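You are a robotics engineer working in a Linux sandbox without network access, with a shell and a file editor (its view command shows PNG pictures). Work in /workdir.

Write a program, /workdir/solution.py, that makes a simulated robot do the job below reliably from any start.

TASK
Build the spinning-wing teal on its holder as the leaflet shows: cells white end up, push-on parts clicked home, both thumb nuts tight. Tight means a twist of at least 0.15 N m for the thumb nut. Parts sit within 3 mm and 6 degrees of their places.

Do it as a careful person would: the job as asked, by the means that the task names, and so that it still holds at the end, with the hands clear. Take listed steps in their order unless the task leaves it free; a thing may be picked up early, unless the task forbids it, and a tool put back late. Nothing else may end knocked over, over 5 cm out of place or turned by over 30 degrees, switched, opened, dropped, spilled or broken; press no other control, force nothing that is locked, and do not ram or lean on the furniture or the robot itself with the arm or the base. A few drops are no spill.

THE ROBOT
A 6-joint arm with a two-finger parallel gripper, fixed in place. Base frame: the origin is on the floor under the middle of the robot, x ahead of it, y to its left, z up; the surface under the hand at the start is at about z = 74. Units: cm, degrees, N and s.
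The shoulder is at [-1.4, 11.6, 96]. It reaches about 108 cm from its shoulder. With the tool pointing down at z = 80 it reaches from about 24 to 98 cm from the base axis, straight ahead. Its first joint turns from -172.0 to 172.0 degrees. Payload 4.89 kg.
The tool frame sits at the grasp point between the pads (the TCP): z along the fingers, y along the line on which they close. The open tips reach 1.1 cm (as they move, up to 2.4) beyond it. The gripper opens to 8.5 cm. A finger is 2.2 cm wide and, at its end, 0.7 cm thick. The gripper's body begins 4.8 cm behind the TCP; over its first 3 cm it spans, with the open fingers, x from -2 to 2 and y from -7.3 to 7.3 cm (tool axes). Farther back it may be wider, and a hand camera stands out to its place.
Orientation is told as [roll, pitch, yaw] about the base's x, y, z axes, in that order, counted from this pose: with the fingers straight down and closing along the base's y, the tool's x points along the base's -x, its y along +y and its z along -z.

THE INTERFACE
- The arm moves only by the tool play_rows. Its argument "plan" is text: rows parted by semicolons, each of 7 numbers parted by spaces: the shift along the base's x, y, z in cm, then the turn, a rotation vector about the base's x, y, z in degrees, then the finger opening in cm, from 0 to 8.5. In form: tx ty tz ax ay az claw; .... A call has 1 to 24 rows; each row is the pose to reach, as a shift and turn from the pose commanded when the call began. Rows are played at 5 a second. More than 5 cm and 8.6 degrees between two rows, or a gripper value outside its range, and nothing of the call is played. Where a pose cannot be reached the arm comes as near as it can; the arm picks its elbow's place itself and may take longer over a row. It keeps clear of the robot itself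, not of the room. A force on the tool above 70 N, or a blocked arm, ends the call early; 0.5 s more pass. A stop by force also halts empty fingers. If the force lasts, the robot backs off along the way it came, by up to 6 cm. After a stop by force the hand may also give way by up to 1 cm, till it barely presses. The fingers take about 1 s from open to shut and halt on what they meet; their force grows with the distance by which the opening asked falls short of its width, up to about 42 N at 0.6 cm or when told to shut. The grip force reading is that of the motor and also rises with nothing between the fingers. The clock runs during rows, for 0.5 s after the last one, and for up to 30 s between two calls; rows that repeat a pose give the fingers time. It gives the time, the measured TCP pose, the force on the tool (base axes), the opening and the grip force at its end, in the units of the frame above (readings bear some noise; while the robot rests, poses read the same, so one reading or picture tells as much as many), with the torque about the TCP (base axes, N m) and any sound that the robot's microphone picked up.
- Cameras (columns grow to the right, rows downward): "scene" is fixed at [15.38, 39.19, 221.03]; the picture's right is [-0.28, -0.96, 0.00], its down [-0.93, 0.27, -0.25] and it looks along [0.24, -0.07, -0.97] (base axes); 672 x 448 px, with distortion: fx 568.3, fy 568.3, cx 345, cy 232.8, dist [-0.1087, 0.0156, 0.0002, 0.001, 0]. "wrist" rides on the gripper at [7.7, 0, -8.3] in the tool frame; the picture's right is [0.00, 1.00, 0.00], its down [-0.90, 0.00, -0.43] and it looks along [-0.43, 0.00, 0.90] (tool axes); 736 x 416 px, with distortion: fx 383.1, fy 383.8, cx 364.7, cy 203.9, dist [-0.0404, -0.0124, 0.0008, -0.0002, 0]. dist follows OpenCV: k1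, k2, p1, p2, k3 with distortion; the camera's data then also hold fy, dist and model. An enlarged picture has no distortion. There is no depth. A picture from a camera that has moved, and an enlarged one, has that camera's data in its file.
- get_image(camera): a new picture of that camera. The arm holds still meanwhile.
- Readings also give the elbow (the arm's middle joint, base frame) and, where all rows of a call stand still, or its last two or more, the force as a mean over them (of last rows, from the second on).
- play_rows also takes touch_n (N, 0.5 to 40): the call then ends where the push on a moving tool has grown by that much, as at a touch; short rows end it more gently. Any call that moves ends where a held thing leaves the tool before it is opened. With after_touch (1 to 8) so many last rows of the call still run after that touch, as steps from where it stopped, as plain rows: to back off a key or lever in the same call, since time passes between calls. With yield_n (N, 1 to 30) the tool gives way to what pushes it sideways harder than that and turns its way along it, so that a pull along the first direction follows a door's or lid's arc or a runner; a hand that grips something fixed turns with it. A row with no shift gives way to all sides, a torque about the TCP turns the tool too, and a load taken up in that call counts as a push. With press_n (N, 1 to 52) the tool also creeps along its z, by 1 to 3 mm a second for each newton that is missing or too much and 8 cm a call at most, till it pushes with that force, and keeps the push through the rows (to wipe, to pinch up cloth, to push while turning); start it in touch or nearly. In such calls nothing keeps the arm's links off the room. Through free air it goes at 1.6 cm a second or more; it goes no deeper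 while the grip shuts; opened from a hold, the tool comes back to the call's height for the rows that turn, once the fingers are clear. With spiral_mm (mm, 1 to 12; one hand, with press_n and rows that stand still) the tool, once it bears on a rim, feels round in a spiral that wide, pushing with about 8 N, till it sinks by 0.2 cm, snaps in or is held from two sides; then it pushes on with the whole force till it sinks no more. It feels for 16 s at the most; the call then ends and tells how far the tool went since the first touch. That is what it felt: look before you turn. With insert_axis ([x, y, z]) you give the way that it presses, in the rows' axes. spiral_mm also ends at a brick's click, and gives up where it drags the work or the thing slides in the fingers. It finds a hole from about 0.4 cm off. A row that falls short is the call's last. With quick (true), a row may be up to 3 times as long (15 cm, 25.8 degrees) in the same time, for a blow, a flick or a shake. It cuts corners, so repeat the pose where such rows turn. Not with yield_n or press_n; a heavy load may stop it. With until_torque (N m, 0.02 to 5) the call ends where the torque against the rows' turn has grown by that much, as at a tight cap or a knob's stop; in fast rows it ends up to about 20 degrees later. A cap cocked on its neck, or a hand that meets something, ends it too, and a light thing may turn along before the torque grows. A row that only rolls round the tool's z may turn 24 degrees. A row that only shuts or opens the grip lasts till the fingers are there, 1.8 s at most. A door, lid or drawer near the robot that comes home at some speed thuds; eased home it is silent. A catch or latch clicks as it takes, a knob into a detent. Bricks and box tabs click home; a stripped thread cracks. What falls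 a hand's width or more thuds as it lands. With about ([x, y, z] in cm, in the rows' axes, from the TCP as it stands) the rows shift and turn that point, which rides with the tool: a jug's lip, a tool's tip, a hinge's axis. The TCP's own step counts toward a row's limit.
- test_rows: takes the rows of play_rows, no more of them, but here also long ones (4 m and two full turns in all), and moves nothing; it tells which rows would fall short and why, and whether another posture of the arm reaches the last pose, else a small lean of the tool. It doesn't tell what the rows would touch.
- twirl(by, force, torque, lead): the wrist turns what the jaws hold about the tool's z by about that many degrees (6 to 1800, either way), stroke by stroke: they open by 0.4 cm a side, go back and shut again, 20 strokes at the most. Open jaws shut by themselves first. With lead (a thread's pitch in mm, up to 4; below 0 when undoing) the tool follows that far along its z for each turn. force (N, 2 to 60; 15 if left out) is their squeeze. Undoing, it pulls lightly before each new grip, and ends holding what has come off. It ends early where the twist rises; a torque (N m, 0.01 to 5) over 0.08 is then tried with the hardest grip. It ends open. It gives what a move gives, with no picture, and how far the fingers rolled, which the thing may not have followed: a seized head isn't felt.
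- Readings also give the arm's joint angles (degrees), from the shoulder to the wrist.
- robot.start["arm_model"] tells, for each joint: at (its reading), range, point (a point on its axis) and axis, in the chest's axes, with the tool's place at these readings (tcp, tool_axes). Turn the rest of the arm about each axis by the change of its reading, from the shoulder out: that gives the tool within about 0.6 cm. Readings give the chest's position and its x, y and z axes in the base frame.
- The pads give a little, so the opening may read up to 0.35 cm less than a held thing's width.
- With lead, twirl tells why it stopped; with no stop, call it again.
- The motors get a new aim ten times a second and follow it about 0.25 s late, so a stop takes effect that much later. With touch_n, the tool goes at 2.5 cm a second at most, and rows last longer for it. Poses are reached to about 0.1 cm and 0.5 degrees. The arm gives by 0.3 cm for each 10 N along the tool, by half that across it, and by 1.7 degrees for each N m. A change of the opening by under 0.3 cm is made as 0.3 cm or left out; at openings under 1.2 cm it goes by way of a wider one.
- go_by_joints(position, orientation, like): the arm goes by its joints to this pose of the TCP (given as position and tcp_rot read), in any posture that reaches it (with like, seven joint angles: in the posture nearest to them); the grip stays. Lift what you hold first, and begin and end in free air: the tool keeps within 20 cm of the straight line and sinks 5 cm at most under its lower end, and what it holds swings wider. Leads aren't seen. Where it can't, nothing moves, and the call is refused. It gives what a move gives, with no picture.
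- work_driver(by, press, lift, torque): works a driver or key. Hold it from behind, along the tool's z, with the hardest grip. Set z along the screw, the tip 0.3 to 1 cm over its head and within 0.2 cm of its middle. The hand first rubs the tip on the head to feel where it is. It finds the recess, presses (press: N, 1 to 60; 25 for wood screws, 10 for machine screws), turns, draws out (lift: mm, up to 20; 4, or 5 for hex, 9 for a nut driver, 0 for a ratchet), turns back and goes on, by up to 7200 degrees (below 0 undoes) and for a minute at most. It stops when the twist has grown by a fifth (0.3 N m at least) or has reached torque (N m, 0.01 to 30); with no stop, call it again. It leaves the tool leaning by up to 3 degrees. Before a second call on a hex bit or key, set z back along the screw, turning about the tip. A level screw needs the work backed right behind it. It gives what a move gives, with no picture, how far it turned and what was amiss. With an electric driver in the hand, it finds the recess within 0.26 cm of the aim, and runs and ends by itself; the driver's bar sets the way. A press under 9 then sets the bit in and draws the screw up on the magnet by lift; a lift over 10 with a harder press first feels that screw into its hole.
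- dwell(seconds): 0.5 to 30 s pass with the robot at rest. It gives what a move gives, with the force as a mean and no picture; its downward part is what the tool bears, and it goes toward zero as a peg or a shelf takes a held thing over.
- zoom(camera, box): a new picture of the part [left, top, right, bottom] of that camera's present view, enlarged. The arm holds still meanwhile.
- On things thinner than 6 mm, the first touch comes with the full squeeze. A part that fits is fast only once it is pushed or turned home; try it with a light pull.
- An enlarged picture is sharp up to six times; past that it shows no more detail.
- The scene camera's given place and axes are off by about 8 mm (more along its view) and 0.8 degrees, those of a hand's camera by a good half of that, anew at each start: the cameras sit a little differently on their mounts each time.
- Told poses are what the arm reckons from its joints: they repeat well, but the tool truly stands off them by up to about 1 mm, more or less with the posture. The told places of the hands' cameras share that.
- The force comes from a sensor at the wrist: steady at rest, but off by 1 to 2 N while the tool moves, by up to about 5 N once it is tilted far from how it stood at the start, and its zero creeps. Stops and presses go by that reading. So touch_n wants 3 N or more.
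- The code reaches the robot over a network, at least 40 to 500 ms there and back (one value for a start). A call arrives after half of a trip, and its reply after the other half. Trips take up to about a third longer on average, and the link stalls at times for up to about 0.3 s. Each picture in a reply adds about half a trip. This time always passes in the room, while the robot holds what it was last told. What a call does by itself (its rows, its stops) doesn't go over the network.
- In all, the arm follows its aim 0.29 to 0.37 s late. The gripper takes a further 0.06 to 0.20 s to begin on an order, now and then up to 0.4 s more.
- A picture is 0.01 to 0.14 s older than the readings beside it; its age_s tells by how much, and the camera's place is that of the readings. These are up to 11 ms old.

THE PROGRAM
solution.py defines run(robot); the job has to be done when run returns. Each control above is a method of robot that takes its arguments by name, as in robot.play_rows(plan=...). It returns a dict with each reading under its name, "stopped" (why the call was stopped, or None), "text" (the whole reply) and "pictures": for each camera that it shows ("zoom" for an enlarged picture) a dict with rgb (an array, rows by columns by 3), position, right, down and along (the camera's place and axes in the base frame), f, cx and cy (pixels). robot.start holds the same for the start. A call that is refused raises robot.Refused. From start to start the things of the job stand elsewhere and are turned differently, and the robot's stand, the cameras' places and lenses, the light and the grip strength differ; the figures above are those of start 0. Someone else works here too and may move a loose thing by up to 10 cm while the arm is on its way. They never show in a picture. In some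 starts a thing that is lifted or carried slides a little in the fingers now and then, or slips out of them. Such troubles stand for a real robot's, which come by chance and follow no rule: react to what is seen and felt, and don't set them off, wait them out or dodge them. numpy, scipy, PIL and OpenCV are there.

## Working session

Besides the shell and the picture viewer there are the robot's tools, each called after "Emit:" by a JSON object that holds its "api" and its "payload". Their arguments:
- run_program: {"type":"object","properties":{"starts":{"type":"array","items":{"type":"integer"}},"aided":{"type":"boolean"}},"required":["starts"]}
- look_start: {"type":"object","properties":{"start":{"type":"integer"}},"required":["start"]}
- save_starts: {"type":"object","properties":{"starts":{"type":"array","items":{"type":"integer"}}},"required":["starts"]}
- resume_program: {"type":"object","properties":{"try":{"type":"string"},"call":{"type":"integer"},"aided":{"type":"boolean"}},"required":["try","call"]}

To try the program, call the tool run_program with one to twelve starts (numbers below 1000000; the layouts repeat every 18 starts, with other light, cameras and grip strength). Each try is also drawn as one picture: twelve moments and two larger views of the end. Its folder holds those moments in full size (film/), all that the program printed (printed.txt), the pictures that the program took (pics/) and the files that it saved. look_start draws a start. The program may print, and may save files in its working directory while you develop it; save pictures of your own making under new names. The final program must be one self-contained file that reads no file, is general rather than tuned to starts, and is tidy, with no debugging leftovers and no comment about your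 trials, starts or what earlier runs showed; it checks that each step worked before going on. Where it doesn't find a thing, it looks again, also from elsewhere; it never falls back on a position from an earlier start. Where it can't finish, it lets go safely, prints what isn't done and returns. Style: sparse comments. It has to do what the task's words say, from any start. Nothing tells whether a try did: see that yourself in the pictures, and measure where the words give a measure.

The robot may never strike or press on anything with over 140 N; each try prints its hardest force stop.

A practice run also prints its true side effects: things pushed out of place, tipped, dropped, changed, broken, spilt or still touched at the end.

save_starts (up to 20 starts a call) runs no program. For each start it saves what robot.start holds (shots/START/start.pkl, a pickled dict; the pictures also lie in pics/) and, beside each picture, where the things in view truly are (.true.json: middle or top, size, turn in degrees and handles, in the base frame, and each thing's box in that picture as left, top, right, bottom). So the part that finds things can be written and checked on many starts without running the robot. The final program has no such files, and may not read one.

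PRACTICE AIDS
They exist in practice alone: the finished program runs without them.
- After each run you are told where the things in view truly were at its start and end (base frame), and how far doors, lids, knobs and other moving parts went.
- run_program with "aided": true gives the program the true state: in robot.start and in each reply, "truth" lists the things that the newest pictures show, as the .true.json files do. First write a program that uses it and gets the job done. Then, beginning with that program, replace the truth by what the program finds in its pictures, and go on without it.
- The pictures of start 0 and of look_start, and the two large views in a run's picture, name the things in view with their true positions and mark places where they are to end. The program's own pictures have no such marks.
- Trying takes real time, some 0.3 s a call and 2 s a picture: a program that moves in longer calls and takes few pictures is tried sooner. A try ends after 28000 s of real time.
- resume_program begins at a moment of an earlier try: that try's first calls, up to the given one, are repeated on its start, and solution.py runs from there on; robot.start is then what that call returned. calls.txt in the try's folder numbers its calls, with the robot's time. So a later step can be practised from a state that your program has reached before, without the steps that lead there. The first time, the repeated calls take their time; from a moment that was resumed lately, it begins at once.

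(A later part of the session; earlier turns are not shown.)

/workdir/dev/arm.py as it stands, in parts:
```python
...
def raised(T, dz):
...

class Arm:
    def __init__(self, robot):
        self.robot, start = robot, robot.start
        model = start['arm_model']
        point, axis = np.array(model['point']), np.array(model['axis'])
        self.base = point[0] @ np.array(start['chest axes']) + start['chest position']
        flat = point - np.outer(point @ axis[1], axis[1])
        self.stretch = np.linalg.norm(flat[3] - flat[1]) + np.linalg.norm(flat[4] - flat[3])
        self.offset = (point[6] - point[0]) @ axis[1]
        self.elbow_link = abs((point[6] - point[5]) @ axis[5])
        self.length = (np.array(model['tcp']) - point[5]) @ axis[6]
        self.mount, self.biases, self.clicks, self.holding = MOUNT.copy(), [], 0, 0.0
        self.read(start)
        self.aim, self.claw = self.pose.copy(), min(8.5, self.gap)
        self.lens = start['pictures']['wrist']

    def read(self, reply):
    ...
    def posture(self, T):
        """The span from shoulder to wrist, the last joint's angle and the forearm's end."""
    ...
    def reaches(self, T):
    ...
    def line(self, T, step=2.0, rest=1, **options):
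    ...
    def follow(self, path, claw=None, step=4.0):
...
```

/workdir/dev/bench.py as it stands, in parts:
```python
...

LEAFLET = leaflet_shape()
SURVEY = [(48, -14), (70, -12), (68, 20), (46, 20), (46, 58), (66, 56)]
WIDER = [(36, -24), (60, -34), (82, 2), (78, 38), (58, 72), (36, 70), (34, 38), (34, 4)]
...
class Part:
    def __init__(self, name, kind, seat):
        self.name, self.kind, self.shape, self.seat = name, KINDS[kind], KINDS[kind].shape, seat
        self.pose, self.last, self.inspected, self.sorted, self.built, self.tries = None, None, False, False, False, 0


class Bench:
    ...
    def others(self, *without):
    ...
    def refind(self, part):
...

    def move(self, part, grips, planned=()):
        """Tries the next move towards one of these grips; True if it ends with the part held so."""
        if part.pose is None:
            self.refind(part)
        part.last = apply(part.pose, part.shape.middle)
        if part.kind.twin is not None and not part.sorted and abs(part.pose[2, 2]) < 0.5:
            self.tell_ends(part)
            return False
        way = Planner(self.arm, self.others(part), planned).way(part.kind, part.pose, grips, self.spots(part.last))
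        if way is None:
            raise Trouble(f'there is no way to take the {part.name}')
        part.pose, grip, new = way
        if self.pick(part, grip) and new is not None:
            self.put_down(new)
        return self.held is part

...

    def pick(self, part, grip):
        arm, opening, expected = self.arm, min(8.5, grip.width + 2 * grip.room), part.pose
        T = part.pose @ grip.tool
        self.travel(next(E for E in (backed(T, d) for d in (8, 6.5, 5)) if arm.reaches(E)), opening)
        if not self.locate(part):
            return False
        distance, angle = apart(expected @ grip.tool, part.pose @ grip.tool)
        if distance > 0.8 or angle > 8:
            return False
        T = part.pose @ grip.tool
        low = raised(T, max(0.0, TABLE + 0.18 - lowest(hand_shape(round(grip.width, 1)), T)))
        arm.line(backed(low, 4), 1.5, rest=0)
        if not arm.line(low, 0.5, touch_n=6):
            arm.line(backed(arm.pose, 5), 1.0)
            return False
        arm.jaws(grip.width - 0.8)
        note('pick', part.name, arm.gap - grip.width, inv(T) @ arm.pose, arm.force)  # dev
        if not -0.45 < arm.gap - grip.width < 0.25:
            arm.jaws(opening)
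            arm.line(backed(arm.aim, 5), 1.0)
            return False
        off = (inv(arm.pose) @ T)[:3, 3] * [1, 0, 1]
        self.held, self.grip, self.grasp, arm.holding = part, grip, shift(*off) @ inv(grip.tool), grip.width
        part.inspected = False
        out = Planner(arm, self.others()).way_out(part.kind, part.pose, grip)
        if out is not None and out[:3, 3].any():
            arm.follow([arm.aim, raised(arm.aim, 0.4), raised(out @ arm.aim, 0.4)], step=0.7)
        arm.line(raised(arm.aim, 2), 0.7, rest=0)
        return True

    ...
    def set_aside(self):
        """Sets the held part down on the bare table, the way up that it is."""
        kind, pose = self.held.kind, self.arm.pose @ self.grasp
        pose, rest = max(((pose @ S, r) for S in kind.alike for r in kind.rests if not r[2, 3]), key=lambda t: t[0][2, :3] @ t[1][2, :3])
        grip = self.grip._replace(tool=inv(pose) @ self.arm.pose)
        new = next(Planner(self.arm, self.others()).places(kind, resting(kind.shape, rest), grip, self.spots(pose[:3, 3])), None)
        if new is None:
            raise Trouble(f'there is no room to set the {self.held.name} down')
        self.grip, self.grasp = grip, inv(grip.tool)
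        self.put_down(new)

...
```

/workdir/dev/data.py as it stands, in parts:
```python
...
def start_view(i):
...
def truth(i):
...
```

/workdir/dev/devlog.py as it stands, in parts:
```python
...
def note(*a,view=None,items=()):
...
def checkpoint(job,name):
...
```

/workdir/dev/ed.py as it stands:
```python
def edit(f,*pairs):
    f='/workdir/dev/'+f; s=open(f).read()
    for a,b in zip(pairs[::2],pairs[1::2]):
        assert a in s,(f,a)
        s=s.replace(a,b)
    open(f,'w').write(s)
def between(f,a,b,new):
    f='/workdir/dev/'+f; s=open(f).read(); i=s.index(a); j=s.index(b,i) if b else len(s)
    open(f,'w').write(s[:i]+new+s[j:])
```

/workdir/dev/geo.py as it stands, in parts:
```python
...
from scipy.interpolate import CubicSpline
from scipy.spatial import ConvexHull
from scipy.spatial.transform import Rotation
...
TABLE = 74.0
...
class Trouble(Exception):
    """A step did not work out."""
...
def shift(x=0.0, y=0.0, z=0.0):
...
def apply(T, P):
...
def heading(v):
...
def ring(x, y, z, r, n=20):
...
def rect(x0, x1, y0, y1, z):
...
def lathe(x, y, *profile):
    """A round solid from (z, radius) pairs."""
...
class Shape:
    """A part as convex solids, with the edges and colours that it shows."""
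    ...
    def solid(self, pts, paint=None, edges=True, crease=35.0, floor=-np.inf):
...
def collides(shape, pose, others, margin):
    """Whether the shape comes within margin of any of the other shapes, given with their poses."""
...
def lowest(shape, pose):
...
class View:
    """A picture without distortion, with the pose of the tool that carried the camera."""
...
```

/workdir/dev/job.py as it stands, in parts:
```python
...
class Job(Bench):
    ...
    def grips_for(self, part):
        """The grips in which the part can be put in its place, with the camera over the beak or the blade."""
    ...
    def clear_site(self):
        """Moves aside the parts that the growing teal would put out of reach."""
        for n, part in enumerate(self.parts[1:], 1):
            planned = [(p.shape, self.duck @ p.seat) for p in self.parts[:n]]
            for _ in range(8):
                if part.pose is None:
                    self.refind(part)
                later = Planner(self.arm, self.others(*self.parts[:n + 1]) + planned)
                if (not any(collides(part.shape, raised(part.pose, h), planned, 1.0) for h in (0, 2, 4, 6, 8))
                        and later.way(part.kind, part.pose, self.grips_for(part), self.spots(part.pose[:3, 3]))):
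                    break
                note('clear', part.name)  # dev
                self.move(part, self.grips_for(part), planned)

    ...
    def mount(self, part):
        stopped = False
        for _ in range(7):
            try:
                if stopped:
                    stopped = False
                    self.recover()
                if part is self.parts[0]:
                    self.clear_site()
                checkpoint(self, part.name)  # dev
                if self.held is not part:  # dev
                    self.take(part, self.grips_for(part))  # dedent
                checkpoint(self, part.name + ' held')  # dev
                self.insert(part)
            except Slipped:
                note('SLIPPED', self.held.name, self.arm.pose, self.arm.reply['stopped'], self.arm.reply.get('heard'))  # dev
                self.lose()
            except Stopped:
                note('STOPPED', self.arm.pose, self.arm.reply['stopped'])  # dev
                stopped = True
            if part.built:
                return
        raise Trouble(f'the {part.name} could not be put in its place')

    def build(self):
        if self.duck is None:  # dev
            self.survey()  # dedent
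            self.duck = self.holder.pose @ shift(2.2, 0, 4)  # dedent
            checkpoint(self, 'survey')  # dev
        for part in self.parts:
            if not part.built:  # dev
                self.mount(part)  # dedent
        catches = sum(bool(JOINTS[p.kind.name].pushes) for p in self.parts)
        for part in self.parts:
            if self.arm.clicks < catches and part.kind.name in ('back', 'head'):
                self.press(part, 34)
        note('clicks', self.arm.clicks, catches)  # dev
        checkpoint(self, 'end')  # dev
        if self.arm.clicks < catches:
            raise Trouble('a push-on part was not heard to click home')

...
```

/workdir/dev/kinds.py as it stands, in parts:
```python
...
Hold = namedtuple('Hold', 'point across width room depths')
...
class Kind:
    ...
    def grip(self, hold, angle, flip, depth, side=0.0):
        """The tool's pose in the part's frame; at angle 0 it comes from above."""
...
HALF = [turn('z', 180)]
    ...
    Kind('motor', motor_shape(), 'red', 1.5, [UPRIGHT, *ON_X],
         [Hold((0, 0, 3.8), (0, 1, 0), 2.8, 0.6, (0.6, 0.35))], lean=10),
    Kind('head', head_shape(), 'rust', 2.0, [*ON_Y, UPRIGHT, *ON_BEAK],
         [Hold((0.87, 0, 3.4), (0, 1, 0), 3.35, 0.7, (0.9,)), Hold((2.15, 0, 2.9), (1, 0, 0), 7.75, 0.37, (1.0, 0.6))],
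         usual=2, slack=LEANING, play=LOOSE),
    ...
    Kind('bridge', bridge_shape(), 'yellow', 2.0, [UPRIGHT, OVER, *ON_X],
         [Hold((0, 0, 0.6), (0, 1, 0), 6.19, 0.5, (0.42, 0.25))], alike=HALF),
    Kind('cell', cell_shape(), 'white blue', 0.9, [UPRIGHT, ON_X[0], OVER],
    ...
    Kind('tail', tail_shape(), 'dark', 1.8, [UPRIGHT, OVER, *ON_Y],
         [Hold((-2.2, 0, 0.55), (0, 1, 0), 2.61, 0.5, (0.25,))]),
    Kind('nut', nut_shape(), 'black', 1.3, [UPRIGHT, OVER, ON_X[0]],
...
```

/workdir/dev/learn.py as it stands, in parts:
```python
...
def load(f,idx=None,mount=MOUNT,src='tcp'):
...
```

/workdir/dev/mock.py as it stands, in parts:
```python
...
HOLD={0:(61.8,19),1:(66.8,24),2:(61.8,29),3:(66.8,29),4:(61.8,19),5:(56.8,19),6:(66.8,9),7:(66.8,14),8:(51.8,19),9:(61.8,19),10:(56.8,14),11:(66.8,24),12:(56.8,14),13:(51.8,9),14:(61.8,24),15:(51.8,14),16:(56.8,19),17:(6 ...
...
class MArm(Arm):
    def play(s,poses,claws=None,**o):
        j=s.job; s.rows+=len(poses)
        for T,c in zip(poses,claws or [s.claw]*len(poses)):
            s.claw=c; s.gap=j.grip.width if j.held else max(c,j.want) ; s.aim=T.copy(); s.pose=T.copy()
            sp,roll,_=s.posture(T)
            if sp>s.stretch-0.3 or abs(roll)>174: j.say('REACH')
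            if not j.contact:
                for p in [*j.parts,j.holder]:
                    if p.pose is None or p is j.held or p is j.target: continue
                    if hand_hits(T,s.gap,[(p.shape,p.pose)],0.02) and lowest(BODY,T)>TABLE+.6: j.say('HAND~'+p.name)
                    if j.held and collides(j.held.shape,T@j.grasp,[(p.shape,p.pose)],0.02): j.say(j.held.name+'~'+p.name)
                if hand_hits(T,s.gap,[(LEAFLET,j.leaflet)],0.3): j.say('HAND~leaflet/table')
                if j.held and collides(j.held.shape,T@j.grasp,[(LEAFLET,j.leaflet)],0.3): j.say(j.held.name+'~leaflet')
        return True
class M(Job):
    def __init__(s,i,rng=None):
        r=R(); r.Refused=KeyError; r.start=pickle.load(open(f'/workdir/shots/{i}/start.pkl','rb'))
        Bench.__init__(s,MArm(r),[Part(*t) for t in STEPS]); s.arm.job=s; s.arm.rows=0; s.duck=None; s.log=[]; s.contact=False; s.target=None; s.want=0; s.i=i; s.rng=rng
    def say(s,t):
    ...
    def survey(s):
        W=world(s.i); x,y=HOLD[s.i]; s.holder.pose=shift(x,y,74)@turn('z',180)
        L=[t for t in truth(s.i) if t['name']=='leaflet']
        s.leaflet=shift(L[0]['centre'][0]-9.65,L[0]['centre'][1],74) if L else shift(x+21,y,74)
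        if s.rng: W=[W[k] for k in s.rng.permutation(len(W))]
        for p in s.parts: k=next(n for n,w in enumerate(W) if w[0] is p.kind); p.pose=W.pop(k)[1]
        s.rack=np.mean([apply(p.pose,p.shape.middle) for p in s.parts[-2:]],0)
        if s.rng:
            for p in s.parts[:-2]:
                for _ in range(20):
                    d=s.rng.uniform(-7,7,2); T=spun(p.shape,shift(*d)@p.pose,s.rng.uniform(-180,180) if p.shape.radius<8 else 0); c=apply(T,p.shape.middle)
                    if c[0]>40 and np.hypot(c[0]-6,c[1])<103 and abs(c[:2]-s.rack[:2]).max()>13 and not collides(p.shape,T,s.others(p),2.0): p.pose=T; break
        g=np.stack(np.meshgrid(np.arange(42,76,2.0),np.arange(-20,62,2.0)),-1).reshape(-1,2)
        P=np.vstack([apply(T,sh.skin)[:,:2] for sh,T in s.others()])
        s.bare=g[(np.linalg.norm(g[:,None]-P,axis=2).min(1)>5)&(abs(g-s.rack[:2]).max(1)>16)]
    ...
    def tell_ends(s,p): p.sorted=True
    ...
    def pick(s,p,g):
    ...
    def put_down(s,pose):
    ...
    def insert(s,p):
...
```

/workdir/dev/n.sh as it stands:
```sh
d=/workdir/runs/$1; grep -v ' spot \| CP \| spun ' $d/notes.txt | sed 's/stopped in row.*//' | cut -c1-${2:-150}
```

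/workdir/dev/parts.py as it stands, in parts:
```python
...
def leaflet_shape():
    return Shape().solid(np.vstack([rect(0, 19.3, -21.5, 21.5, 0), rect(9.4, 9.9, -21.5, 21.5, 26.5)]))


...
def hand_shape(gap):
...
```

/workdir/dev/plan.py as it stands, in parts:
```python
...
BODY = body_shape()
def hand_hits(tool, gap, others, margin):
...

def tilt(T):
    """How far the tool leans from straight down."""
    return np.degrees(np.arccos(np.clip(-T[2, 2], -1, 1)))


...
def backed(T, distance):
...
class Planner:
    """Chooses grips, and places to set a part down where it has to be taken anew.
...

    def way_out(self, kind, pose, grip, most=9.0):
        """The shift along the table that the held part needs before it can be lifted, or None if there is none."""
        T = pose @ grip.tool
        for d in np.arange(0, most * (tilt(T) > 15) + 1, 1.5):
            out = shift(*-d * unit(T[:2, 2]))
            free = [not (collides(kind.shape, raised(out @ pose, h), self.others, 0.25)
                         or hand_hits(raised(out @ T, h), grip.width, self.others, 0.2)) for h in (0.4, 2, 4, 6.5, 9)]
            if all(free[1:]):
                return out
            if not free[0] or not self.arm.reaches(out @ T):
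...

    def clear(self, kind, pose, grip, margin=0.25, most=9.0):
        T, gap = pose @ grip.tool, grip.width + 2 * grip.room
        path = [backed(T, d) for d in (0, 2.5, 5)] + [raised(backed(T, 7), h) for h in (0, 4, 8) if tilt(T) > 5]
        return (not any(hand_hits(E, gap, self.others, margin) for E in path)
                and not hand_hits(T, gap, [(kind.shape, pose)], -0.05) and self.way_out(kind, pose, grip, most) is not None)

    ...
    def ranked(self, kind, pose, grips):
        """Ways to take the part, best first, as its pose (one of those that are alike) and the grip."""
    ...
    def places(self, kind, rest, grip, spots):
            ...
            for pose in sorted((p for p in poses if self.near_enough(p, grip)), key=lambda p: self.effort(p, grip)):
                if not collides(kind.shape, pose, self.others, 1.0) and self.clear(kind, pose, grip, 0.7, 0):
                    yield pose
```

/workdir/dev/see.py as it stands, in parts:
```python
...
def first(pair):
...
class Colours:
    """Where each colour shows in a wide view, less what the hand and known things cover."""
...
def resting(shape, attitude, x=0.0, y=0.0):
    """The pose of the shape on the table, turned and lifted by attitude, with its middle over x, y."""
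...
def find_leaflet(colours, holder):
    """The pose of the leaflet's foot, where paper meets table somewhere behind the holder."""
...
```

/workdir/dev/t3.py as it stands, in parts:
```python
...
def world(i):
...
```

```bash
cd /workdir/dev; python3 - <<'E'
from ed import *
edit('plan.py',"if not collides(kind.shape, pose, self.others, 1.0) and self.clear(kind, pose, grip, 0.7, 0):","if in_the_open(kind.shape, pose, self.others, 1.5) and self.clear(kind, pose, grip, 0.7, 0):",
"def tilt(T):",'''def in_the_open(shape, pose, others, margin):
    return not any(collides(shape, raised(pose, h), others, margin) for h in (0, 2, 4, 6, 8))


def tilt(T):''')
edit('job.py',"""                if (not any(collides(part.shape, raised(part.pose, h), planned, 1.0) for h in (0, 2, 4, 6, 8))
                        and later.way(part.kind, part.pose, self.grips_for(part), self.spots(part.pose[:3, 3]))):
""","""                if in_the_open(part.shape, part.pose, planned, 0.8) and self.way(later, part):
""","self.move(part, self.grips_for(part), planned)","self.move(part, planned)",
"self.take(part, self.grips_for(part))","self.take(part)",
"""            checkpoint(self, 'survey')  # dev
""","""            checkpoint(self, 'survey')  # dev
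        for part in self.parts:
            part.grips = self.grips_for(part)
""")
between('bench.py','    def move(self','    def pick(self','''    def way(self, planner, part):
        return planner.way(part.kind, part.pose, part.grips, self.spots(part, planner.later.others))

    def move(self, part, planned=(), make_room=True):
        """Tries the next move towards one of the part's last grips; True if it ends with the part held so."""
        if part.pose is None:
            self.refind(part)
        part.last = apply(part.pose, part.shape.middle)
        if part.kind.twin is not None and not part.sorted and abs(part.pose[2, 2]) < 0.5:
            self.tell_ends(part)
            return False
        way = self.way(Planner(self.arm, self.others(part), planned), part)
        if way is None and make_room and self.make_room(part, planned):
            return False
        if way is None:
            raise Trouble(f'there is no way to take the {part.name}')
        part.pose, grip, new = way
        if self.pick(part, grip) and new is not None:
            self.put_down(new)
        return self.held is part

    def make_room(self, part, planned):
        """Moves away a loose part that is in the way of taking this one; False if there is none."""
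        near = sorted((p for p in self.parts if p.pose is not None and not p.built and p is not part),
                      key=lambda p: np.linalg.norm(apply(p.pose, p.shape.skin) - part.last, axis=1).min())
        for without in [[p] for p in near[:3]] + [near[:2], near[:3]]:
            if self.way(Planner(self.arm, self.others(part, *without), planned), part):
                note('room for', part.name, without[0].name)  # dev
                self.move(without[0], [*planned, (ELBOW_ROOM, shift(*part.last[:2], TABLE))], False)
                return True
        return False

    def take(self, part):
        """Ends with the part in one of its last grips, setting it down and taking it anew where that is needed."""
        if not any(self.move(part) for _ in range(14)):
            raise Trouble(f'the {part.name} could not be taken')

    def spots(self, part, others):
        """Places on the bare table to set the part down, the handiest first."""
        near = apply(self.arm.pose @ self.grasp if part is self.held else part.pose, part.shape.middle)[:2]
        spots = np.vstack([near, self.bare])
        out = np.linalg.norm(spots - self.arm.base[:2], axis=1)
        room = cKDTree(np.vstack([apply(pose, shape.skin)[:, :2] for shape, pose in others])).query(spots)[0]
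        cost = np.linalg.norm(spots - near, axis=1) + 3 * np.maximum(0, abs(out - 52) - 10)
        return spots[np.argsort(cost + 5 * np.maximum(0, 4 + part.shape.radius - room))][:60]

''')
edit('bench.py',"self.spots(pose[:3, 3])","self.spots(self.held, self.others())",
"LEAFLET = leaflet_shape()\n","LEAFLET, ELBOW_ROOM = leaflet_shape(), Shape().solid(lathe(0, 0, (0, 8), (6, 8)))\n",
"self.pose, self.last, self.inspected, self.sorted, self.built, self.tries = None, None, False, False, False, 0",
"self.pose, self.last, self.grips, self.tries = None, None, [], 0\n        self.inspected = self.sorted = self.built = False")
edit('geo.py',"import ConvexHull","import ConvexHull, cKDTree")
edit('mock.py',"j.say('HAND~leaflet/table')","j.say('HAND~'+('table' if lowest(BODY,T)<TABLE+.6 else 'leaflet'))")
E
cat > m.sh <<'E'
export OMP_NUM_THREADS=1; cd /workdir/dev; (python3 mock.py $@ 0 1 2 3 4 5 6 7 8 > /tmp/m1.txt 2>&1 & python3 mock.py $@ 9 10 11 12 13 14 15 16 17 > /tmp/m2.txt 2>&1; wait); cat /tmp/m1.txt /tmp/m2.txt
E
sh m.sh; python3 -c "
from t3 import *
for k,p in world(12): print(k.name,apply(p,k.shape.middle)[:2].round(1),round(heading(p[:3,0])),end='; ')"
```

```text
0 7s 1340 moto>0@43,6 cell>0@42,24 bell moto rece36>53@69,2 rece cell brid tail back nut head44>45@57,2 head wing
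1 18s 1489 tail>0@56,37 bell moto rece>0@73,13 rece44>45@72,11 rece cell cell26>26@44,48 cell brid tail back nut head45>45@67,5 head36>54@70,5 head wing
2 9s 1621 moto>0@53,13 bell moto rece36>53@66,12 rece cell cell8>8@42,50 cell brid tail back nut8>8@42,50 nut nut17>17@42,50 nut head8>8@51,11 head44>45@54,11 head wing
3 13s 1587 cell>0@46,30 tail>0@64,13 bell moto rece>0@47,14 rece44>45@50,14 rece cell brid tail back29 nut9>8@52,38 nut head27>27@70,16 head44>45@69,15 head wing
4 8s 1461 moto>0@65,4 cell>0@42,26 bell moto rece8>8@67,10 rece44>45@68,8 rece cell brid tail back nut head44>45@68,1 head wing
5 14s 1385 bell moto rece44>45@58,2 rece cell brid tail>0@60,2 tail back nut nut8>8@44,48 nut head>0@60,1 head35>54@64,0 head wing
6 7s 1452 moto>0@56,-6 cell>0@50,0 tail>0@41,12 head>0@72,-3 bell moto rece44>45@45,-8 rece cell brid tail back nut head44>45@71,-4 head wing
7 5s 1310 tail>0@54,-3 bell moto rece>0@48,8 rece44>45@46,10 rece cell brid tail back nut head44>45@53,-4 head wing
8 5s 1322 tail>0@48,7 bell moto4 rece>0@67,30 rece36>53@65,30 rece cell brid tail back nut head44>45@59,-4 head wing
9 10s 1426 rece36>53@66,4 bell moto rece cell brid tail>0@40,-16 tail back nut nut8>8@42,50 nut head36>54@68,1 head wing
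10 7s 1477 moto>0@61,-1 cell>0@70,6 head44>45@69,-8 bell moto rece>0@33,23 rece44>45@36,24 rece cell brid tail back nut head wing
11 5s 1446 moto>0@42,22 bell moto rece27>27@46,19 rece44>45@44,20 rece cell brid9>8@42,50 brid tail back nut head44>45@76,0 head wing
12 6s 0 TROUBLE there is no way to take the wing motor
13 9s 1333 head36>54@53,49 bell4 moto rece44>45@50,-2 rece cell brid tail>0@58,-9 tail back nut head wing
14 5s 1283 bell moto rece44>45@59,10 rece cell brid tail back nut8>8@48,44 nut head44>45@66,5 head wing
15 34s 1367 rece>0@52,24 bell moto rece36>53@54,28 rece cell brid tail back nut head>0@64,25 head36>54@63,26 head wing
16 5s 1404 tail>0@69,5 bell moto rece>0@64,0 rece36>53@66,0 rece cell brid tail back nut head44>45@69,6 head wing
17 5s 1313 bell moto rece44>45@60,10 rece cell brid tail back nut nut8>8@48,44 nut head44>45@70,11 head wing
cell [35.4  7.1] 75; cell [56.7 59.4] -61; tail [47.2  2.7] 91; back [56.2 47.2] 174; belly [50.6 30. ] 180; motor [45.8 14.1] -106; bridge [35.5 42.6] -25; receiver [57.2  2.9] 1; nut [38.3 59. ] -75; nut [66.1 62.5] 87; head [ 77.3 -15.7] -166; wing [ 45.6 -19.2] 94; wing [ 55.3 -19. ] 90; 
```

```bash
cd /workdir/dev; cat > /tmp/d.py <<'E'
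import sys; sys.path.insert(0,'/workdir/dev')
from mock import *
j=M(12); j.survey(); j.duck=j.holder.pose@shift(2.2,0,4); p=j.parts[1]; p.grips=j.grips_for(p); print(len(p.grips))
P=Planner(j.arm,j.others(p)); W=P.ranked(p.kind,p.pose,p.grips); print(len(W),[P.clear(p.kind,*w) for w in W])
for g in p.kind.final_grips:
    T=j.duck@p.seat@g.tool; print(round(tilt(T)),g.tool[0,0].round(1),np.round(j.arm.posture(T)[:2]),np.round(j.arm.posture(p.pose@g.tool)[:2]))
print(len(j.bare),j.spots(p,j.others(p))[:8].tolist())
pl=[(j.parts[0].shape,j.duck)]; P=Planner(j.arm,j.others(p),pl); W=P.ranked(p.kind,p.pose,p.kind.grips); print(len(W),sum(P.clear(p.kind,*w) for w in W[:30]))
print(len(list(islice(P.later.places(p.kind,resting(p.shape,UPRIGHT),W[0][1],j.spots(p,P.later.others)),40))))
E
python3 /tmp/d.py
```

```text
5
5 [False, False, False, False, False]
10 1.0 [45.  1.] [ 35. -66.]
10 -1.0 [  45. -179.] [ 35. 114.]
5 1.0 [42.  1.] [ 33. -69.]
5 -1.0 [  42. -179.] [ 33. 111.]
0 1.0 [40.  1.] [ 32. -72.]
0 -1.0 [  40. -179.] [ 32. 108.]
5 1.0 [37.  1.] [ 30. -75.]
5 -1.0 [  37. -179.] [ 30. 105.]
10 1.0 [35.  1.] [ 29. -78.]
10 -1.0 [  35. -179.] [ 29. 102.]
99 [[68.0, -4.0], [68.0, -6.0], [68.0, -2.0], [45.8, 14.1], [68.0, 2.0], [68.0, 0.0], [68.0, -8.0], [66.0, -2.0]]
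156 0
40
```

```bash
cd /workdir/dev; cat >> /tmp/d.py <<'E'
P=Planner(j.arm,j.others(p)); pose,g=P.ranked(p.kind,p.pose,p.grips)[0]; T=pose@g.tool
for q in [*j.parts,j.holder]:
    if q is not p:
        o=[(q.shape,q.pose)]; r=[collides(p.shape,raised(pose,h),o,0.25) for h in (0,.4,2,4,6.5)],[hand_hits(raised(T,h),4,o,.2) for h in (0,2,4)]
        if any(r[0]+r[1]): print(q.name,r,cKDTree(apply(q.pose,q.shape.skin)).query(apply(pose,p.shape.skin))[0].min())
E
python3 /tmp/d.py | tail -2; python3 -c "
import cv2; im=cv2.imread('/workdir/shots/12/pics/000_scene.png'); from data import *
b=[t['box'] for t in json.load(open('/workdir/shots/12/pics/000_scene.true.json'))['things'] if 'motor' in t['name']][0]; x,y=int(b[0]+b[2])//2,int(b[1]+b[3])//2
cv2.imwrite('/workdir/pics/m.png',cv2.resize(im[max(0,y-90):y+90,max(0,x-130):x+130],None,fx=3,fy=3,interpolation=cv2.INTER_CUBIC))"
```

```text
40
holder ([True, True, True, False, False], [False, False, False]) 0.19575697954867205
```

View /workdir/pics/m.png

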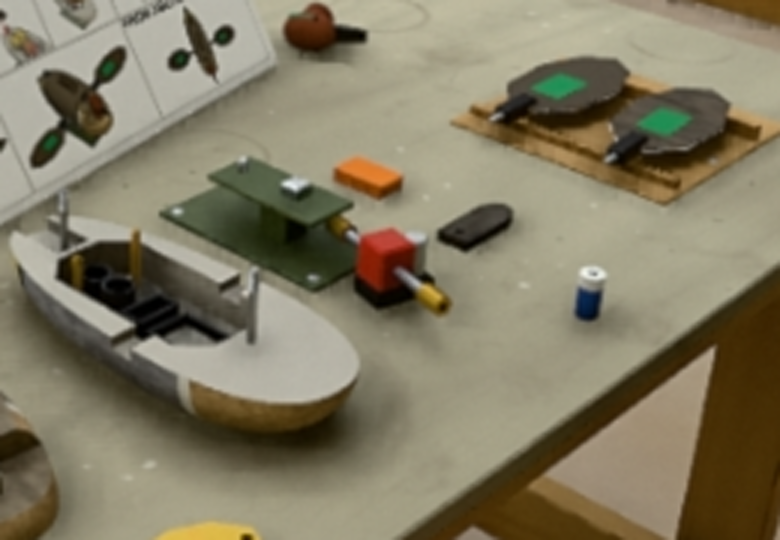

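```bash
cd /workdir/dev; python3 - <<'E'
from ed import *
between('plan.py','    def way_out(','    def clear(','''    def way_out(self, kind, pose, grip):
        """The shift along the table that the held part needs before it can be lifted, or None if there is none."""
        def free(move, margin):
            return not (collides(kind.shape, move @ pose, self.others, margin)
                        or hand_hits(move @ pose @ grip.tool, grip.width, self.others, margin))

        for out in np.vstack([np.zeros(3)] + [ring(0, 0, 0, d, 8) for d in (1.5, 3, 5, 8)]):
            slide = np.linspace(0, out, int(np.linalg.norm(out)) + 1)[1:] + 0.4 * UP
            if (all(free(shift(*out + h * UP), 0.3) for h in (2, 4, 6.5, 9)) and all(free(shift(*p), 0.1) for p in slide)
                    and self.arm.reaches(shift(*out) @ pose @ grip.tool)):
                return shift(*out)
        return None

''')
edit('plan.py',"def clear(self, kind, pose, grip, margin=0.25, most=9.0):","def clear(self, kind, pose, grip, margin=0.25):",
"self.way_out(kind, pose, grip, most)","self.way_out(kind, pose, grip)","self.clear(kind, pose, grip, 0.7, 0)","self.clear(kind, pose, grip, 0.7)")
E
python3 mock.py 12 3; sh m.sh -r 1 | cut -c1-260
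```

```text
12 5s 1342 wing motor~holder moto>0@68,-4 rece36>53@68,-16 bell moto rece cell brid tail back nut head>0@71,-8 head36>54@69,-8 head wing
3 13s 1587 cell>0@46,30 tail>0@64,13 bell moto rece>0@47,14 rece44>45@50,14 rece cell brid tail back29 nut9>8@52,38 nut head27>27@70,16 head44>45@69,15 head wing
0 10s 1444 cell>0@42,26 bell moto rece>0@66,5 rece44>45@68,4 rece cell brid8>8@42,48 brid tail back nut head18>18@45,2 head44>45@46,2 head wing
1 7s 1421 tail>0@63,11 head44>45@48,15 bell moto rece8>8@56,33 rece44>45@56,36 rece cell26>26@52,42 cell brid tail back4 nut head wing
2 15s 1588 moto>0@53,13 bell moto rece44>45@62,14 rece cell brid tail back nut17>17@44,48 nut nut18>17@42,50 nut head>0@59,11 head36>54@63,15 head wing
3 7s 1554 bell moto rece44>45@53,13 rece cell brid tail8>8@68,14 tail back45>45@41,43 back nut18>17@52,38 nut head9>9@64,19 head44>45@67,17 head wing
4 25s 1498 cell>0@42,26 bell moto rece36>36@66,2 rece36>53@66,4 rece cell brid tail back nut8>8@42,48 nut head>0@64,3 head36>54@68,1 head wing
5 6s 1470 head>0@66,9 bell moto rece44>45@58,2 rece cell brid tail>0@60,2 tail back nut17>17@50,44 nut head44>45@67,4 head wing
6 5s 1341 tail>0@46,9 head>0@64,-6 bell moto rece44>45@44,-8 rece cell brid tail back nut HAND~leaflet head44>45@68,-8 head wing
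7 4s 1113 bell moto rece44>45@48,4 rece cell brid tail back nut head44>45@46,2 head wing
8 14s 1407 bell moto rece>0@64,26 rece36>53@65,29 rece cell brid tail18>17@58,4 tail back nut head>0@59,-5 head36>54@64,-4 head wing
9 6s 1348 rece>0@74,4 bell moto rece44>45@72,4 rece cell brid tail back nut nut8>8@42,44 nut head>0@40,40 head44>45@43,42 head wing
10 15s 1312 rece>0@44,40 bell moto rece44>45@42,40 rece cell brid tail back nut head18>18@64,0 head36>54@68,-2 head wing
11 7s 1314 moto>0@42,28 bell moto rece44>45@64,10 rece cell brid9>8@42,50 brid tail back nut HAND~leaflet head44>45@62,5 head wing
12 5s 1435 moto>0@52,0 rece>0@70,-3 bell moto rece36>53@68,-1 rece cell brid tail back nut head>0@64,-13 head44>45@66,-13 head wing
13 6s 1315 head36>54@65,32 bell>0@48,20 bell moto rece44>45@31,-11 rece cell brid tail back nut head wing
14 4s 1238 rece44>45@58,10 bell moto rece cell brid tail back nut head>0@66,9 head44>45@65,9 head wing
15 8s 1402 rece>0@54,24 bell moto rece44>45@54,26 rece cell brid tail>0@65,1 tail back nut head44>45@56,29 head wing
16 29s 1491 bell moto rece>0@63,0 rece36>53@66,-1 rece cell brid tail back nut nut9>8@42,48 nut head>0@60,5 head44>45@66,3 head wing
17 8s 1292 bell moto rece44>45@64,4 rece cell brid tail>0@55,11 tail back nut8>8@42,44 nut HAND~leaflet head44>45@73,9 head wing
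```

```bash
cd /workdir/dev; python3 - <<'E'
from ed import *
edit('bench.py',"arm.follow([arm.aim, raised(arm.aim, 0.4), raised(out @ arm.aim, 0.4)], step=0.7)","arm.line(raised(out @ arm.aim, 0.4), 0.5, rest=0)")
edit('plan.py',"raised(backed(T, 7), h)","raised(backed(T, 8), h)")
edit('parts.py',"rect(0, 19.3, -21.5, 21.5, 0), rect(9.4, 9.9, -21.5, 21.5, 26.5)","rect(-0.7, 20, -22, 22, 0), rect(8.7, 10.6, -22, 22, 27)")
edit('mock.py',"[(LEAFLET,j.leaflet)],0.3): j.say('HAND","[(LEAFLET,j.leaflet)],-0.3): j.say('HAND")
E
sh m.sh | grep -E '~|TROUBLE|REACH' | cut -c1-260; sh m.sh -r 2 | grep -E '~|TROUBLE|REACH' | cut -c1-260;  sh m.sh -r 3 | grep -E '~|TROUBLE|REACH' | cut -c1-260; for s in 1 2 4; do echo == $s; sh n.sh 028_start$s | grep -E 'locate|held|placed|inspect|mark' | sed 's/front \|rear \|thumb \|left \|right \|wing m/ /g' | awk '{for(i=3;i<=NF;i++) if($i ~ /^[0-9]\.[0-9][0-9]$/){printf "%s:%s:%s ", substr($2,1,1), substr($3,1,3), substr($i,3); break}}' | sed 's/m:0\.[0-9]:/m:/g'; echo; done
```

```text
10 4s 169 moto>0@61,-1 cell>0@70,6 TROUBLE there is no way to take the head
12 5s 1346 wing motor~holder moto>0@68,-2 rece36>53@68,-14 bell moto rece cell brid tail back nut head9>8@71,-8 head36>54@69,-8 head wing
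10 1s 235 moto>0@50,-2 rece44>45@60,2 TROUBLE there is no way to take the head
11 1s 128 rece36>53@68,8 TROUBLE there is no way to take the battery bridge
12 6s 1438 wing motor~holder moto>0@66,0 bell moto rece8>8@60,-2 rece36>53@58,-2 rece cell brid tail back nut9>8@68,24 nut head44>45@67,-8 head wing
12 4s 1318 wing motor~holder moto>0@68,0 bell moto rece44>45@57,-4 rece cell brid tail8>8@45,0 tail back nut head44>45@66,-9 head wing
== 1
l:bel:78 h:bel:64 p:bel:88 l:oto:88 h:oto:78 m:79 p:oto:81 l:rec:54 h:rec:85 i:rec:86 i:rec:86 l:rec:73 h:rec:62 i:rec:74 i:rec:74 l:rec:77 h:rec:80 m:93 p:rec:87 l:cel:84 h:cel:84 m:87 p:cel:93 l:cel:84 h:cel:78 i:cel:80 i:cel:80 l:cel:86 h:cel:86 m:82 p:cel:84 l:bat:95 h:bat:93 m:81 p:bat:96 l:tai:95 h:tai:96 i:tai:94 i:tai:94 l:tai:95 h:tai:94 m:81 p:tai:95 l:bac:79 h:bac:77 p:bac:80 l:nut:86 h:nut:89 m:62 p:nut:94 l:nut:91 h:nut:93 m:66 p:nut:90 l:hea:77 h:hea:86 i:hea:89 i:hea:89 l:hea:86 h:hea:90 i:hea:86 i:hea:86 l:hea:70 h:hea:78 m:81 p:hea:75 l:win:86 h:win:88 m:92 p:win:93 l:win:92 h:win:91 m:93 p:win:95 
== 2
l:bel:77 h:bel:58 p:bel:87 l:oto:87 h:oto:47 m:80 p:oto:82 l:rec:72 h:rec:75 i:rec:78 i:rec:78 l:rec:68 h:rec:62 m:95 p:rec:73 l:cel:80 h:cel:82 m:85 p:cel:89 l:cel:82 h:cel:87 i:cel:76 i:cel:76 l:cel:83 h:cel:81 m:81 p:cel:82 l:bat:97 h:bat:94 m:82 p:bat:93 l:tai:99 h:tai:95 m:80 p:tai:94 l:bac:78 h:bac:71 p:bac:74 l:nut:90 h:nut:92 i:nut:92 i:nut:92 l:nut:89 h:nut:93 m:73 p:nut:94 l:nut:88 h:nut:96 i:nut:91 i:nut:91 l:nut:91 h:nut:95 m:63 p:nut:93 l:hea:87 h:hea:75 i:hea:87 i:hea:87 l:hea:72 i:hea:87 i:hea:87 l:hea:74 h:hea:80 i:hea:79 i:hea:79 l:hea:58 h:hea:66 i:hea:83 i:hea:83 l:hea:74 h:hea:74 m:73 p:hea:80 l:win:92 h:win:87 m:88 p:win:92 
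== 4
l:oto:85 h:oto:80 i:oto:83 i:oto:83 l:bel:81 h:bel:62 p:bel:91 l:oto:92 h:oto:43 m:79 p:oto:83 l:rec:77 h:rec:31 i:rec:81 i:rec:81 l:rec:82 h:rec:74 i:rec:79 i:rec:79 l:rec:83 h:rec:78 m:92 p:rec:88 l:cel:84 h:cel:86 m:86 p:cel:91 l:cel:91 h:cel:86 i:cel:81 i:cel:81 l:cel:89 h:cel:84 m:85 p:cel:83 l:bat:97 h:bat:96 m:82 p:bat:98 l:tai:92 h:tai:94 m:82 p:tai:97 l:bac:81 h:bac:75 p:bac:80 l:nut:95 h:nut:95 m:49 p:nut:97 l:nut:95 h:nut:97 m:42 p:nut:96 l:hea:93 h:hea:87 i:hea:82 i:hea:82 l:hea:70 h:hea:76 m:73 p:hea:78 l:win:92 h:win:92 m:88 p:win:94 l:win:90 h:win:90 m:93 p:win:95 
```

```bash
cd /workdir/dev; sh n.sh 028_start2 170| grep -A3 'held wing motor'; sh n.sh 028_start4 170 | grep -E -A2 'held (wing motor|receiver) 0.[34]';  sh n.sh 028_start2 120| grep ' head ' ; python3 -c "
from t3 import *
for k,p in world(10): print(k.name,apply(p,k.shape.middle)[:2].round(1),round(heading(p[:3,0])),end='; ')"; python3 -c "
import cv2; from data import *
ims=[cv2.imread('/workdir/runs/028_start%d/o%d.jpg'%k) for k in ((2,5),(4,10),(4,13))]+[cv2.resize(cv2.imread('/workdir/shots/10/pics/000_scene.png'),(736,416))]
cv2.imwrite('/workdir/pics/m.png',np.vstack([np.hstack(ims[:2]),np.hstack(ims[2:])]))"
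```

```text
47 held wing motor 0.47 <0.16 0.01 0.02|-0.0 1.9 -0.1> free 0.80 <-0.06 0.00 0.37|0.0 -3.5 -0.0> #5
47 mark 0.80 <-0.02 -0.02 -0.02|-0.0 0.0 0.0> #6
49 touch <-0.01 0.02 0.14|-0.1 0.0 -0.2> [0.40 0.20 1.00] None
50 push 24 <0.04 -0.01 -0.01|0.0 0.0 -0.2> [-1.60 -1.90 -1.30] snap
67 held wing motor 0.43 <0.02 -0.00 0.01|0.1 -1.7 -0.1> free 0.83 <-0.05 -0.00 0.48|0.0 -3.3 -0.0> #9
67 mark 0.79 <0.01 0.04 -0.00|0.0 0.0 0.1> #10
69 touch <0.02 0.03 0.11|-0.1 0.2 -0.0> [0.30 0.60 0.50] None
--
82 held receiver 0.31 <0.22 0.06 0.01|0.2 -1.7 0.1> free 0.57 <-0.01 -0.01 0.82|0.0 -1.1 -0.3> #13
84 down receiver <0.13 0.02 -0.05|0.1 -0.1 0.2> [-0.40 0.10 1.00]
90 inspect receiver 0.81 <67.81 8.76 74.69|-104.8 37.1 104.8> #14
407 locate head 0.87 <0.11 0.01 0.10|1.3 0.9 1.0> #55
410 pick head 0.00 <-0.00 0.01 -0.06|-0.0 -0.2 -0.1> [0.40 0.30 3.20]
413 held head 0.75 <0.02 -0.09 -0.04|-2.1 -0.1 -0.2> free 0.75 <0.02 -0.09 -0.04|-2.2 -0.1 -0.2> #56
415 down head <-0.00 0.16 0.02|-0.2 0.1 0.1> [-0.10 0.70 0.20]
421 inspect head 0.87 <64.97 4.68 75.99|78.7 62.7 55.6> #57
421 inspect head 0.87 <64.97 4.68 75.99|78.7 62.7 55.6> #58
423 locate head 0.72 <-0.00 -0.05 0.01|-0.1 0.5 -0.0> #59
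426 pick head 0.00 <0.00 -0.06 -0.05|-0.1 0.2 0.0> [2.20 -1.90 3.70]
428 SLIPPED head <67.67 6.04 79.19|17.8 134.3 -7.6> 
435 inspect head 0.87 <67.74 2.76 75.80|53.1 83.3 74.3> #60
435 inspect head 0.87 <67.74 2.76 75.80|53.1 83.3 74.3> #61
437 locate head 0.74 <0.01 -0.05 0.00|-0.1 -0.1 0.0> #62
440 pick head 0.00 <-0.01 0.00 -0.14|-0.2 0.2 0.0> [-0.40 1.20 0.20]
443 held head 0.80 <-0.01 -0.09 0.05|0.4 -0.3 -0.1> free 0.80 <-0.01 -0.09 0.05|0.4 -0.3 -0.2> #63
445 down head <0.11 -0.18 0.09|0.1 0.2 -0.0> [-0.10 1.00 0.70]
451 inspect head 0.79 <65.02 4.61 75.77|69.5 63.0 54.5> #64
451 inspect head 0.79 <65.02 4.61 75.77|69.5 63.0 54.5> #65
454 locate head 0.58 <0.01 0.01 0.03|0.4 -2.4 -0.2> #66
457 pick head -0.07 <-0.02 0.02 -0.02|-0.1 0.2 0.2> [2.00 -1.20 0.60]
461 held head 0.66 <0.07 0.14 0.14|-2.6 -0.3 -1.2> free 0.75 <-0.01 0.12 0.36|-2.5 4.0 -2.5> #67
463 down head <0.04 0.02 0.06|-0.1 -0.1 -0.3> [2.00 -0.90 1.30]
469 inspect head 0.83 <68.89 7.95 74.10|-0.3 0.3 -107.3> #68
469 inspect head 0.83 <68.89 7.95 74.10|-0.3 0.3 -107.3> #69
472 locate head 0.74 <-0.04 -0.03 -0.00|0.0 0.0 0.4> #70
475 pick head -0.04 <-0.03 -0.06 -0.02|0.1 0.1 -0.1> [0.30 0.40 0.20]
478 held head 0.74 <0.02 0.03 -0.00|1.4 1.4 0.5> free 0.75 <0.02 0.03 -0.00|1.3 1.5 0.5> #71
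486 placed head 0.80 <-0.00 -0.00 0.08|-0.0 0.1 0.1> #73
cell [64.1 19. ] -6; cell [63.5 63.3] -88; tail [ 68.7 -20. ] 179; back [57.1 45.8] -2; belly [55.3 31.6] 176; motor [49.  5.] -66; bridge [38.3 57.3] -5; receiver [36.1 24.8] -54; nut [37.8 48. ] 147; nut [34.  66.7] -69; head [71.3 14.4] -172; wing [ 44.9 -17.5] 95; wing [ 55.3 -19. ] 90; 
```

View /workdir/pics/m.png

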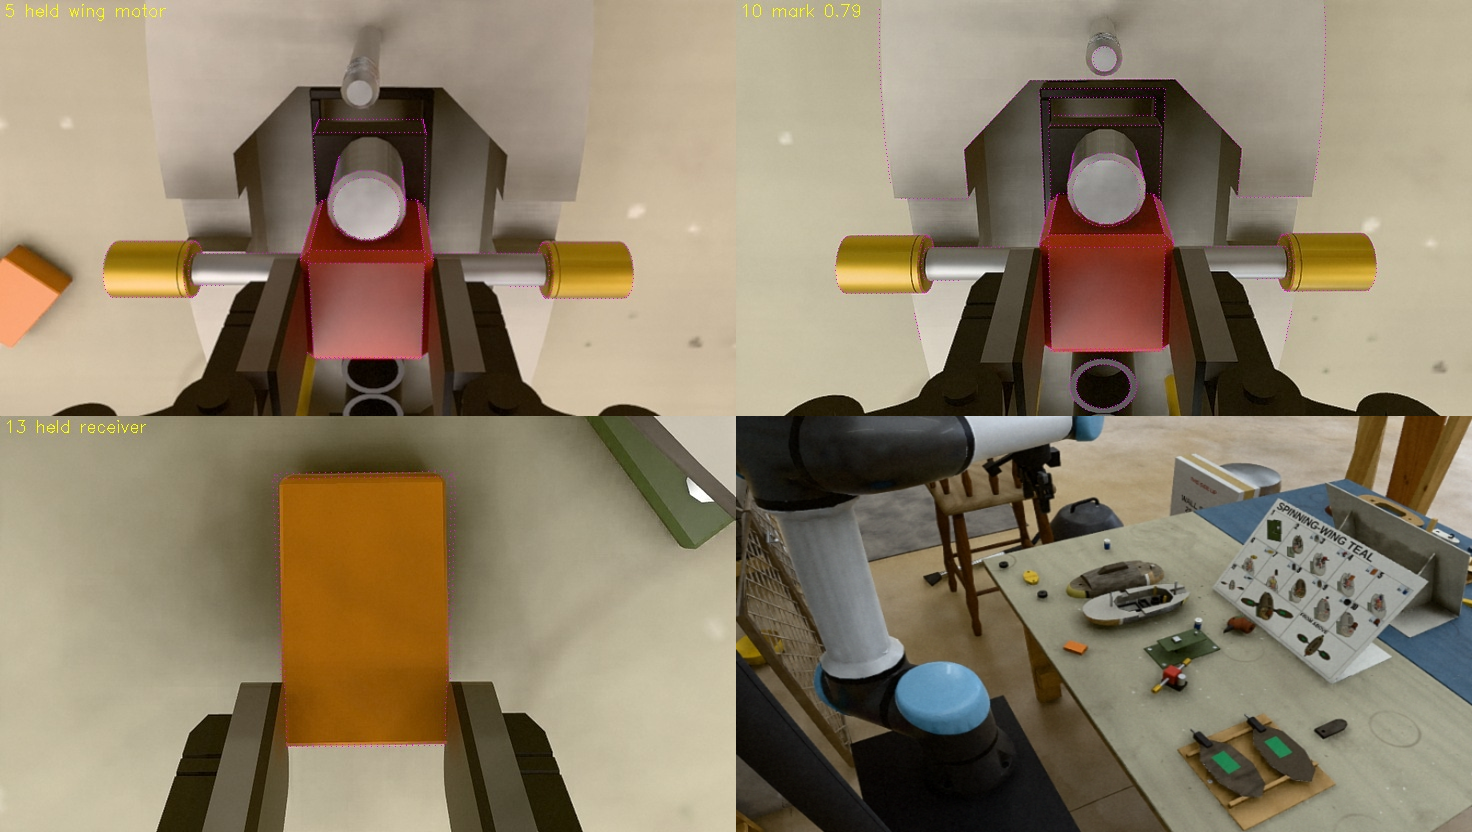

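```bash
cd /workdir/dev; cat > /tmp/lp.py <<'E'
import sys; sys.path.insert(0,'/workdir/dev')
from mock import *
out={}
for i in range(18):
    s=pickle.load(open(f'/workdir/shots/{i}/start.pkl','rb')); p=s['pictures']['scene']
    K=np.array([[p['f'],0,p['cx']],[0,p.get('fy',p['f']),p['cy']],[0,0,1]]); K2=K.copy(); K2[1,1]=p['f']
    rgb=cv2.undistort(p['rgb'],K,np.array(p['dist']),None,K2)
    C=shift(*p['position']); C[:3,:3]=Rotation.from_matrix(np.column_stack([p['right'],p['down'],p['along']])).as_matrix()
    v=View(dict(rgb=rgb,f=p['f'],cx=p['cx'],cy=p['cy']),C,np.eye(4),[(hand_shape(8.5),shift(0,0,-500))])
    sc,T=find_leaflet([Colours(v,HOLD[i]),Colours(start_view(i),HOLD[i])],shift(*HOLD[i],74))
    L=[np.round(np.array(t['centre'][:2])-(9.65,0),1).tolist() for t in truth(i) if t['name']=='leaflet']
    out[i]=(round(T[0,3],1),round(T[1,3],1)); print(i,round(sc,2),out[i],round(T[0,3]-HOLD[i][0],1),L,end='; ')
open('/workdir/dev/leaf.txt','w').write(repr({k:tuple(map(float,v)) for k,v in out.items()}))
E
python3 /tmp/lp.py; python3 - <<'E'
from ed import *
edit('kinds.py',"Hold((2.15, 0, 2.9), (1, 0, 0), 7.75, 0.37, (1.0, 0.6))],","Hold((2.15, 0, 2.9), (1, 0, 0), 7.75, 0.37, (1.0, 0.6)),\n          Hold((0.7, 0, 2.64), (0, 0, 1), 5.28, 0.6, (1.0, 0.6))],")
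edit('mock.py',"else shift(x+21,y,74)","else shift(*eval(open('/workdir/dev/leaf.txt').read())[s.i],74)")
E
echo; sh m.sh | grep -E '~|TROUBLE|REACH|^10 ' | cut -c1-260; sh m.sh -r 2 | grep -E '~|TROUBLE|REACH' | cut -c1-260
```

```text
0 1.0 (np.float64(84.8), np.float64(17.0)) 23.0 []; 1 0.89 (np.float64(87.3), np.float64(22.0)) 20.5 []; 2 0.99 (np.float64(82.8), np.float64(29.0)) 21.0 []; 3 0.67 (np.float64(90.3), np.float64(31.0)) 23.5 []; 4 0.94 (np.float64(82.8), np.float64(10.0)) 21.0 [[82.8, 10.7]]; 5 0.78 (np.float64(77.8), np.float64(17.0)) 21.0 []; 6 0.9 (np.float64(85.3), np.float64(10.0)) 18.5 []; 7 0.82 (np.float64(87.3), np.float64(21.0)) 20.5 [[86.4, 21.6]]; 8 0.81 (np.float64(72.3), np.float64(21.0)) 20.5 [[72.8, 20.6]]; 9 0.59 (np.float64(80.3), np.float64(25.0)) 18.5 [[81.9, 22.8]]; 10 0.84 (np.float64(78.3), np.float64(10.0)) 21.5 []; 11 0.86 (np.float64(84.3), np.float64(32.0)) 17.5 []; 12 0.83 (np.float64(74.3), np.float64(12.0)) 17.5 []; 13 0.93 (np.float64(65.3), np.float64(3.0)) 13.5 [[64.9, 2.2]]; 14 0.86 (np.float64(82.8), np.float64(18.0)) 21.0 []; 15 0.91 (np.float64(70.3), np.float64(13.0)) 18.5 []; 16 0.63 (np.float64(79.3), np.float64(24.0)) 22.5 []; 17 0.85 (np.float64(80.8), np.float64(12.0)) 19.0 []; 
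10 9s 1471 moto>0@61,-1 cell>0@70,6 head44>45@70,-10 bell moto rece>0@33,23 rece44>45@36,24 rece cell brid tail back nut head wing
12 5s 1441 wing motor~holder moto>0@66,-2 rece>0@66,-12 bell moto rece44>45@68,-14 rece cell brid tail back nut head>0@64,-18 head44>45@66,-19 head wing
11 1s 128 rece36>53@68,8 TROUBLE there is no way to take the battery bridge
12 7s 1536 wing motor~holder moto>0@64,-2 bell moto rece8>8@60,-2 rece36>53@58,-2 rece cell brid tail back nut9>8@66,4 nut head9>8@64,-18 head44>45@66,-19 head wing
```

```bash
cd /workdir/dev; python3 - <<'E'
from ed import *
edit('kinds.py',"[Hold((0, 0, 0.6), (0, 1, 0), 6.19, 0.5, (0.42, 0.25))], alike=HALF)","[Hold((0, 0, 0.6), (0, 1, 0), 6.19, 0.5, (0.42, 0.25)), Hold((0, 0, 0.6), (1, 0, 0), 3.6, 0.6, (0.42, 0.25))],\n         alike=HALF)",
"[Hold((-2.2, 0, 0.55), (0, 1, 0), 2.61, 0.5, (0.25,))]","[Hold((-2.2, 0, 0.55), (0, 1, 0), 2.61, 0.5, (0.25,)), Hold((-2.45, 0, 0.55), (1, 0, 0), 6.7, 0.6, (0.35, 0.2))]",
"[Hold((0, 0, 3.8), (0, 1, 0), 2.8, 0.6, (0.6, 0.35))], lean=10","[Hold((0, 0, 3.8), (0, 1, 0), 2.8, 0.6, (0.6, 0.35)), Hold((0.83, 0, 3.3), (1, 0, 0), 4.46, 0.6, (0.8, 0.5))],\n         lean=10")
edit('plan.py',"""slide = np.linspace(0, out, int(np.linalg.norm(out)) + 1)[1:] + 0.4 * UP
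            if (all(free(shift(*out + h * UP), 0.3) for h in (2, 4, 6.5, 9)) and all(free(shift(*p), 0.1) for p in slide)
""","""slide = np.linspace(0, out + 0.4 * UP, int(2.5 * np.linalg.norm(out)) + 1)[1:]
            if (all(free(shift(*out + h * UP), 0.3) for h in (1, 2, 4, 6.5, 9)) and all(free(shift(*p), 0.1) for p in slide)
""")
E
python3 mock.py 12; for r in 2 4 5; do sh m.sh -r $r | grep -E '~|TROUBLE|REACH' | cut -c1-260; done
```

```text
12 7s 1454 moto>0@66,-2 rece>0@66,-12 bell moto rece44>45@68,-14 rece cell brid tail back nut head>0@64,-18 head44>45@66,-19 head wing
3 3s 82 cell>0@46,32 TROUBLE there is no way to take the back shell
15 1s 112 moto>0@52,3 TROUBLE there is no way to take the receiver
3 3s 76 cell>0@46,30 TROUBLE there is no way to take the back shell
```

```bash
cd /workdir/dev; cat > /tmp/d.py <<'E'
import sys; sys.path.insert(0,'/workdir/dev')
from mock import *
for seed in (4,5):
    j=M(15,np.random.default_rng(seed*100+15))
    try: j.build()
    except Trouble as e:
        print(seed,[(p.kind.name,apply(p.pose,p.shape.middle)[:2].round(0).tolist()) for p in j.parts],j.leaflet[:2,3]); p=j.parts[2]; print(heading(p.pose[:3,2]))
        P=Planner(j.arm,j.others(p)); W=P.ranked(p.kind,p.pose,p.kind.grips); print(len(W),sum(P.clear(p.kind,*w) for w in W))
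E
python3 /tmp/d.py
```

```text
4 [('belly', [39.0, 22.0]), ('motor', [52.0, 2.0]), ('receiver', [65.0, 17.0]), ('cell', [45.0, 52.0]), ('cell', [33.0, 40.0]), ('bridge', [61.0, 55.0]), ('tail', [62.0, -3.0]), ('back', [50.0, 44.0]), ('nut', [44.0, 61.0]), ('nut', [41.0, 55.0]), ('head', [63.0, 31.0]), ('wing', [40.0, -18.0]), ('wing', [50.0, -18.0])] [70.3 13. ]
95.39757577458502
152 0
```

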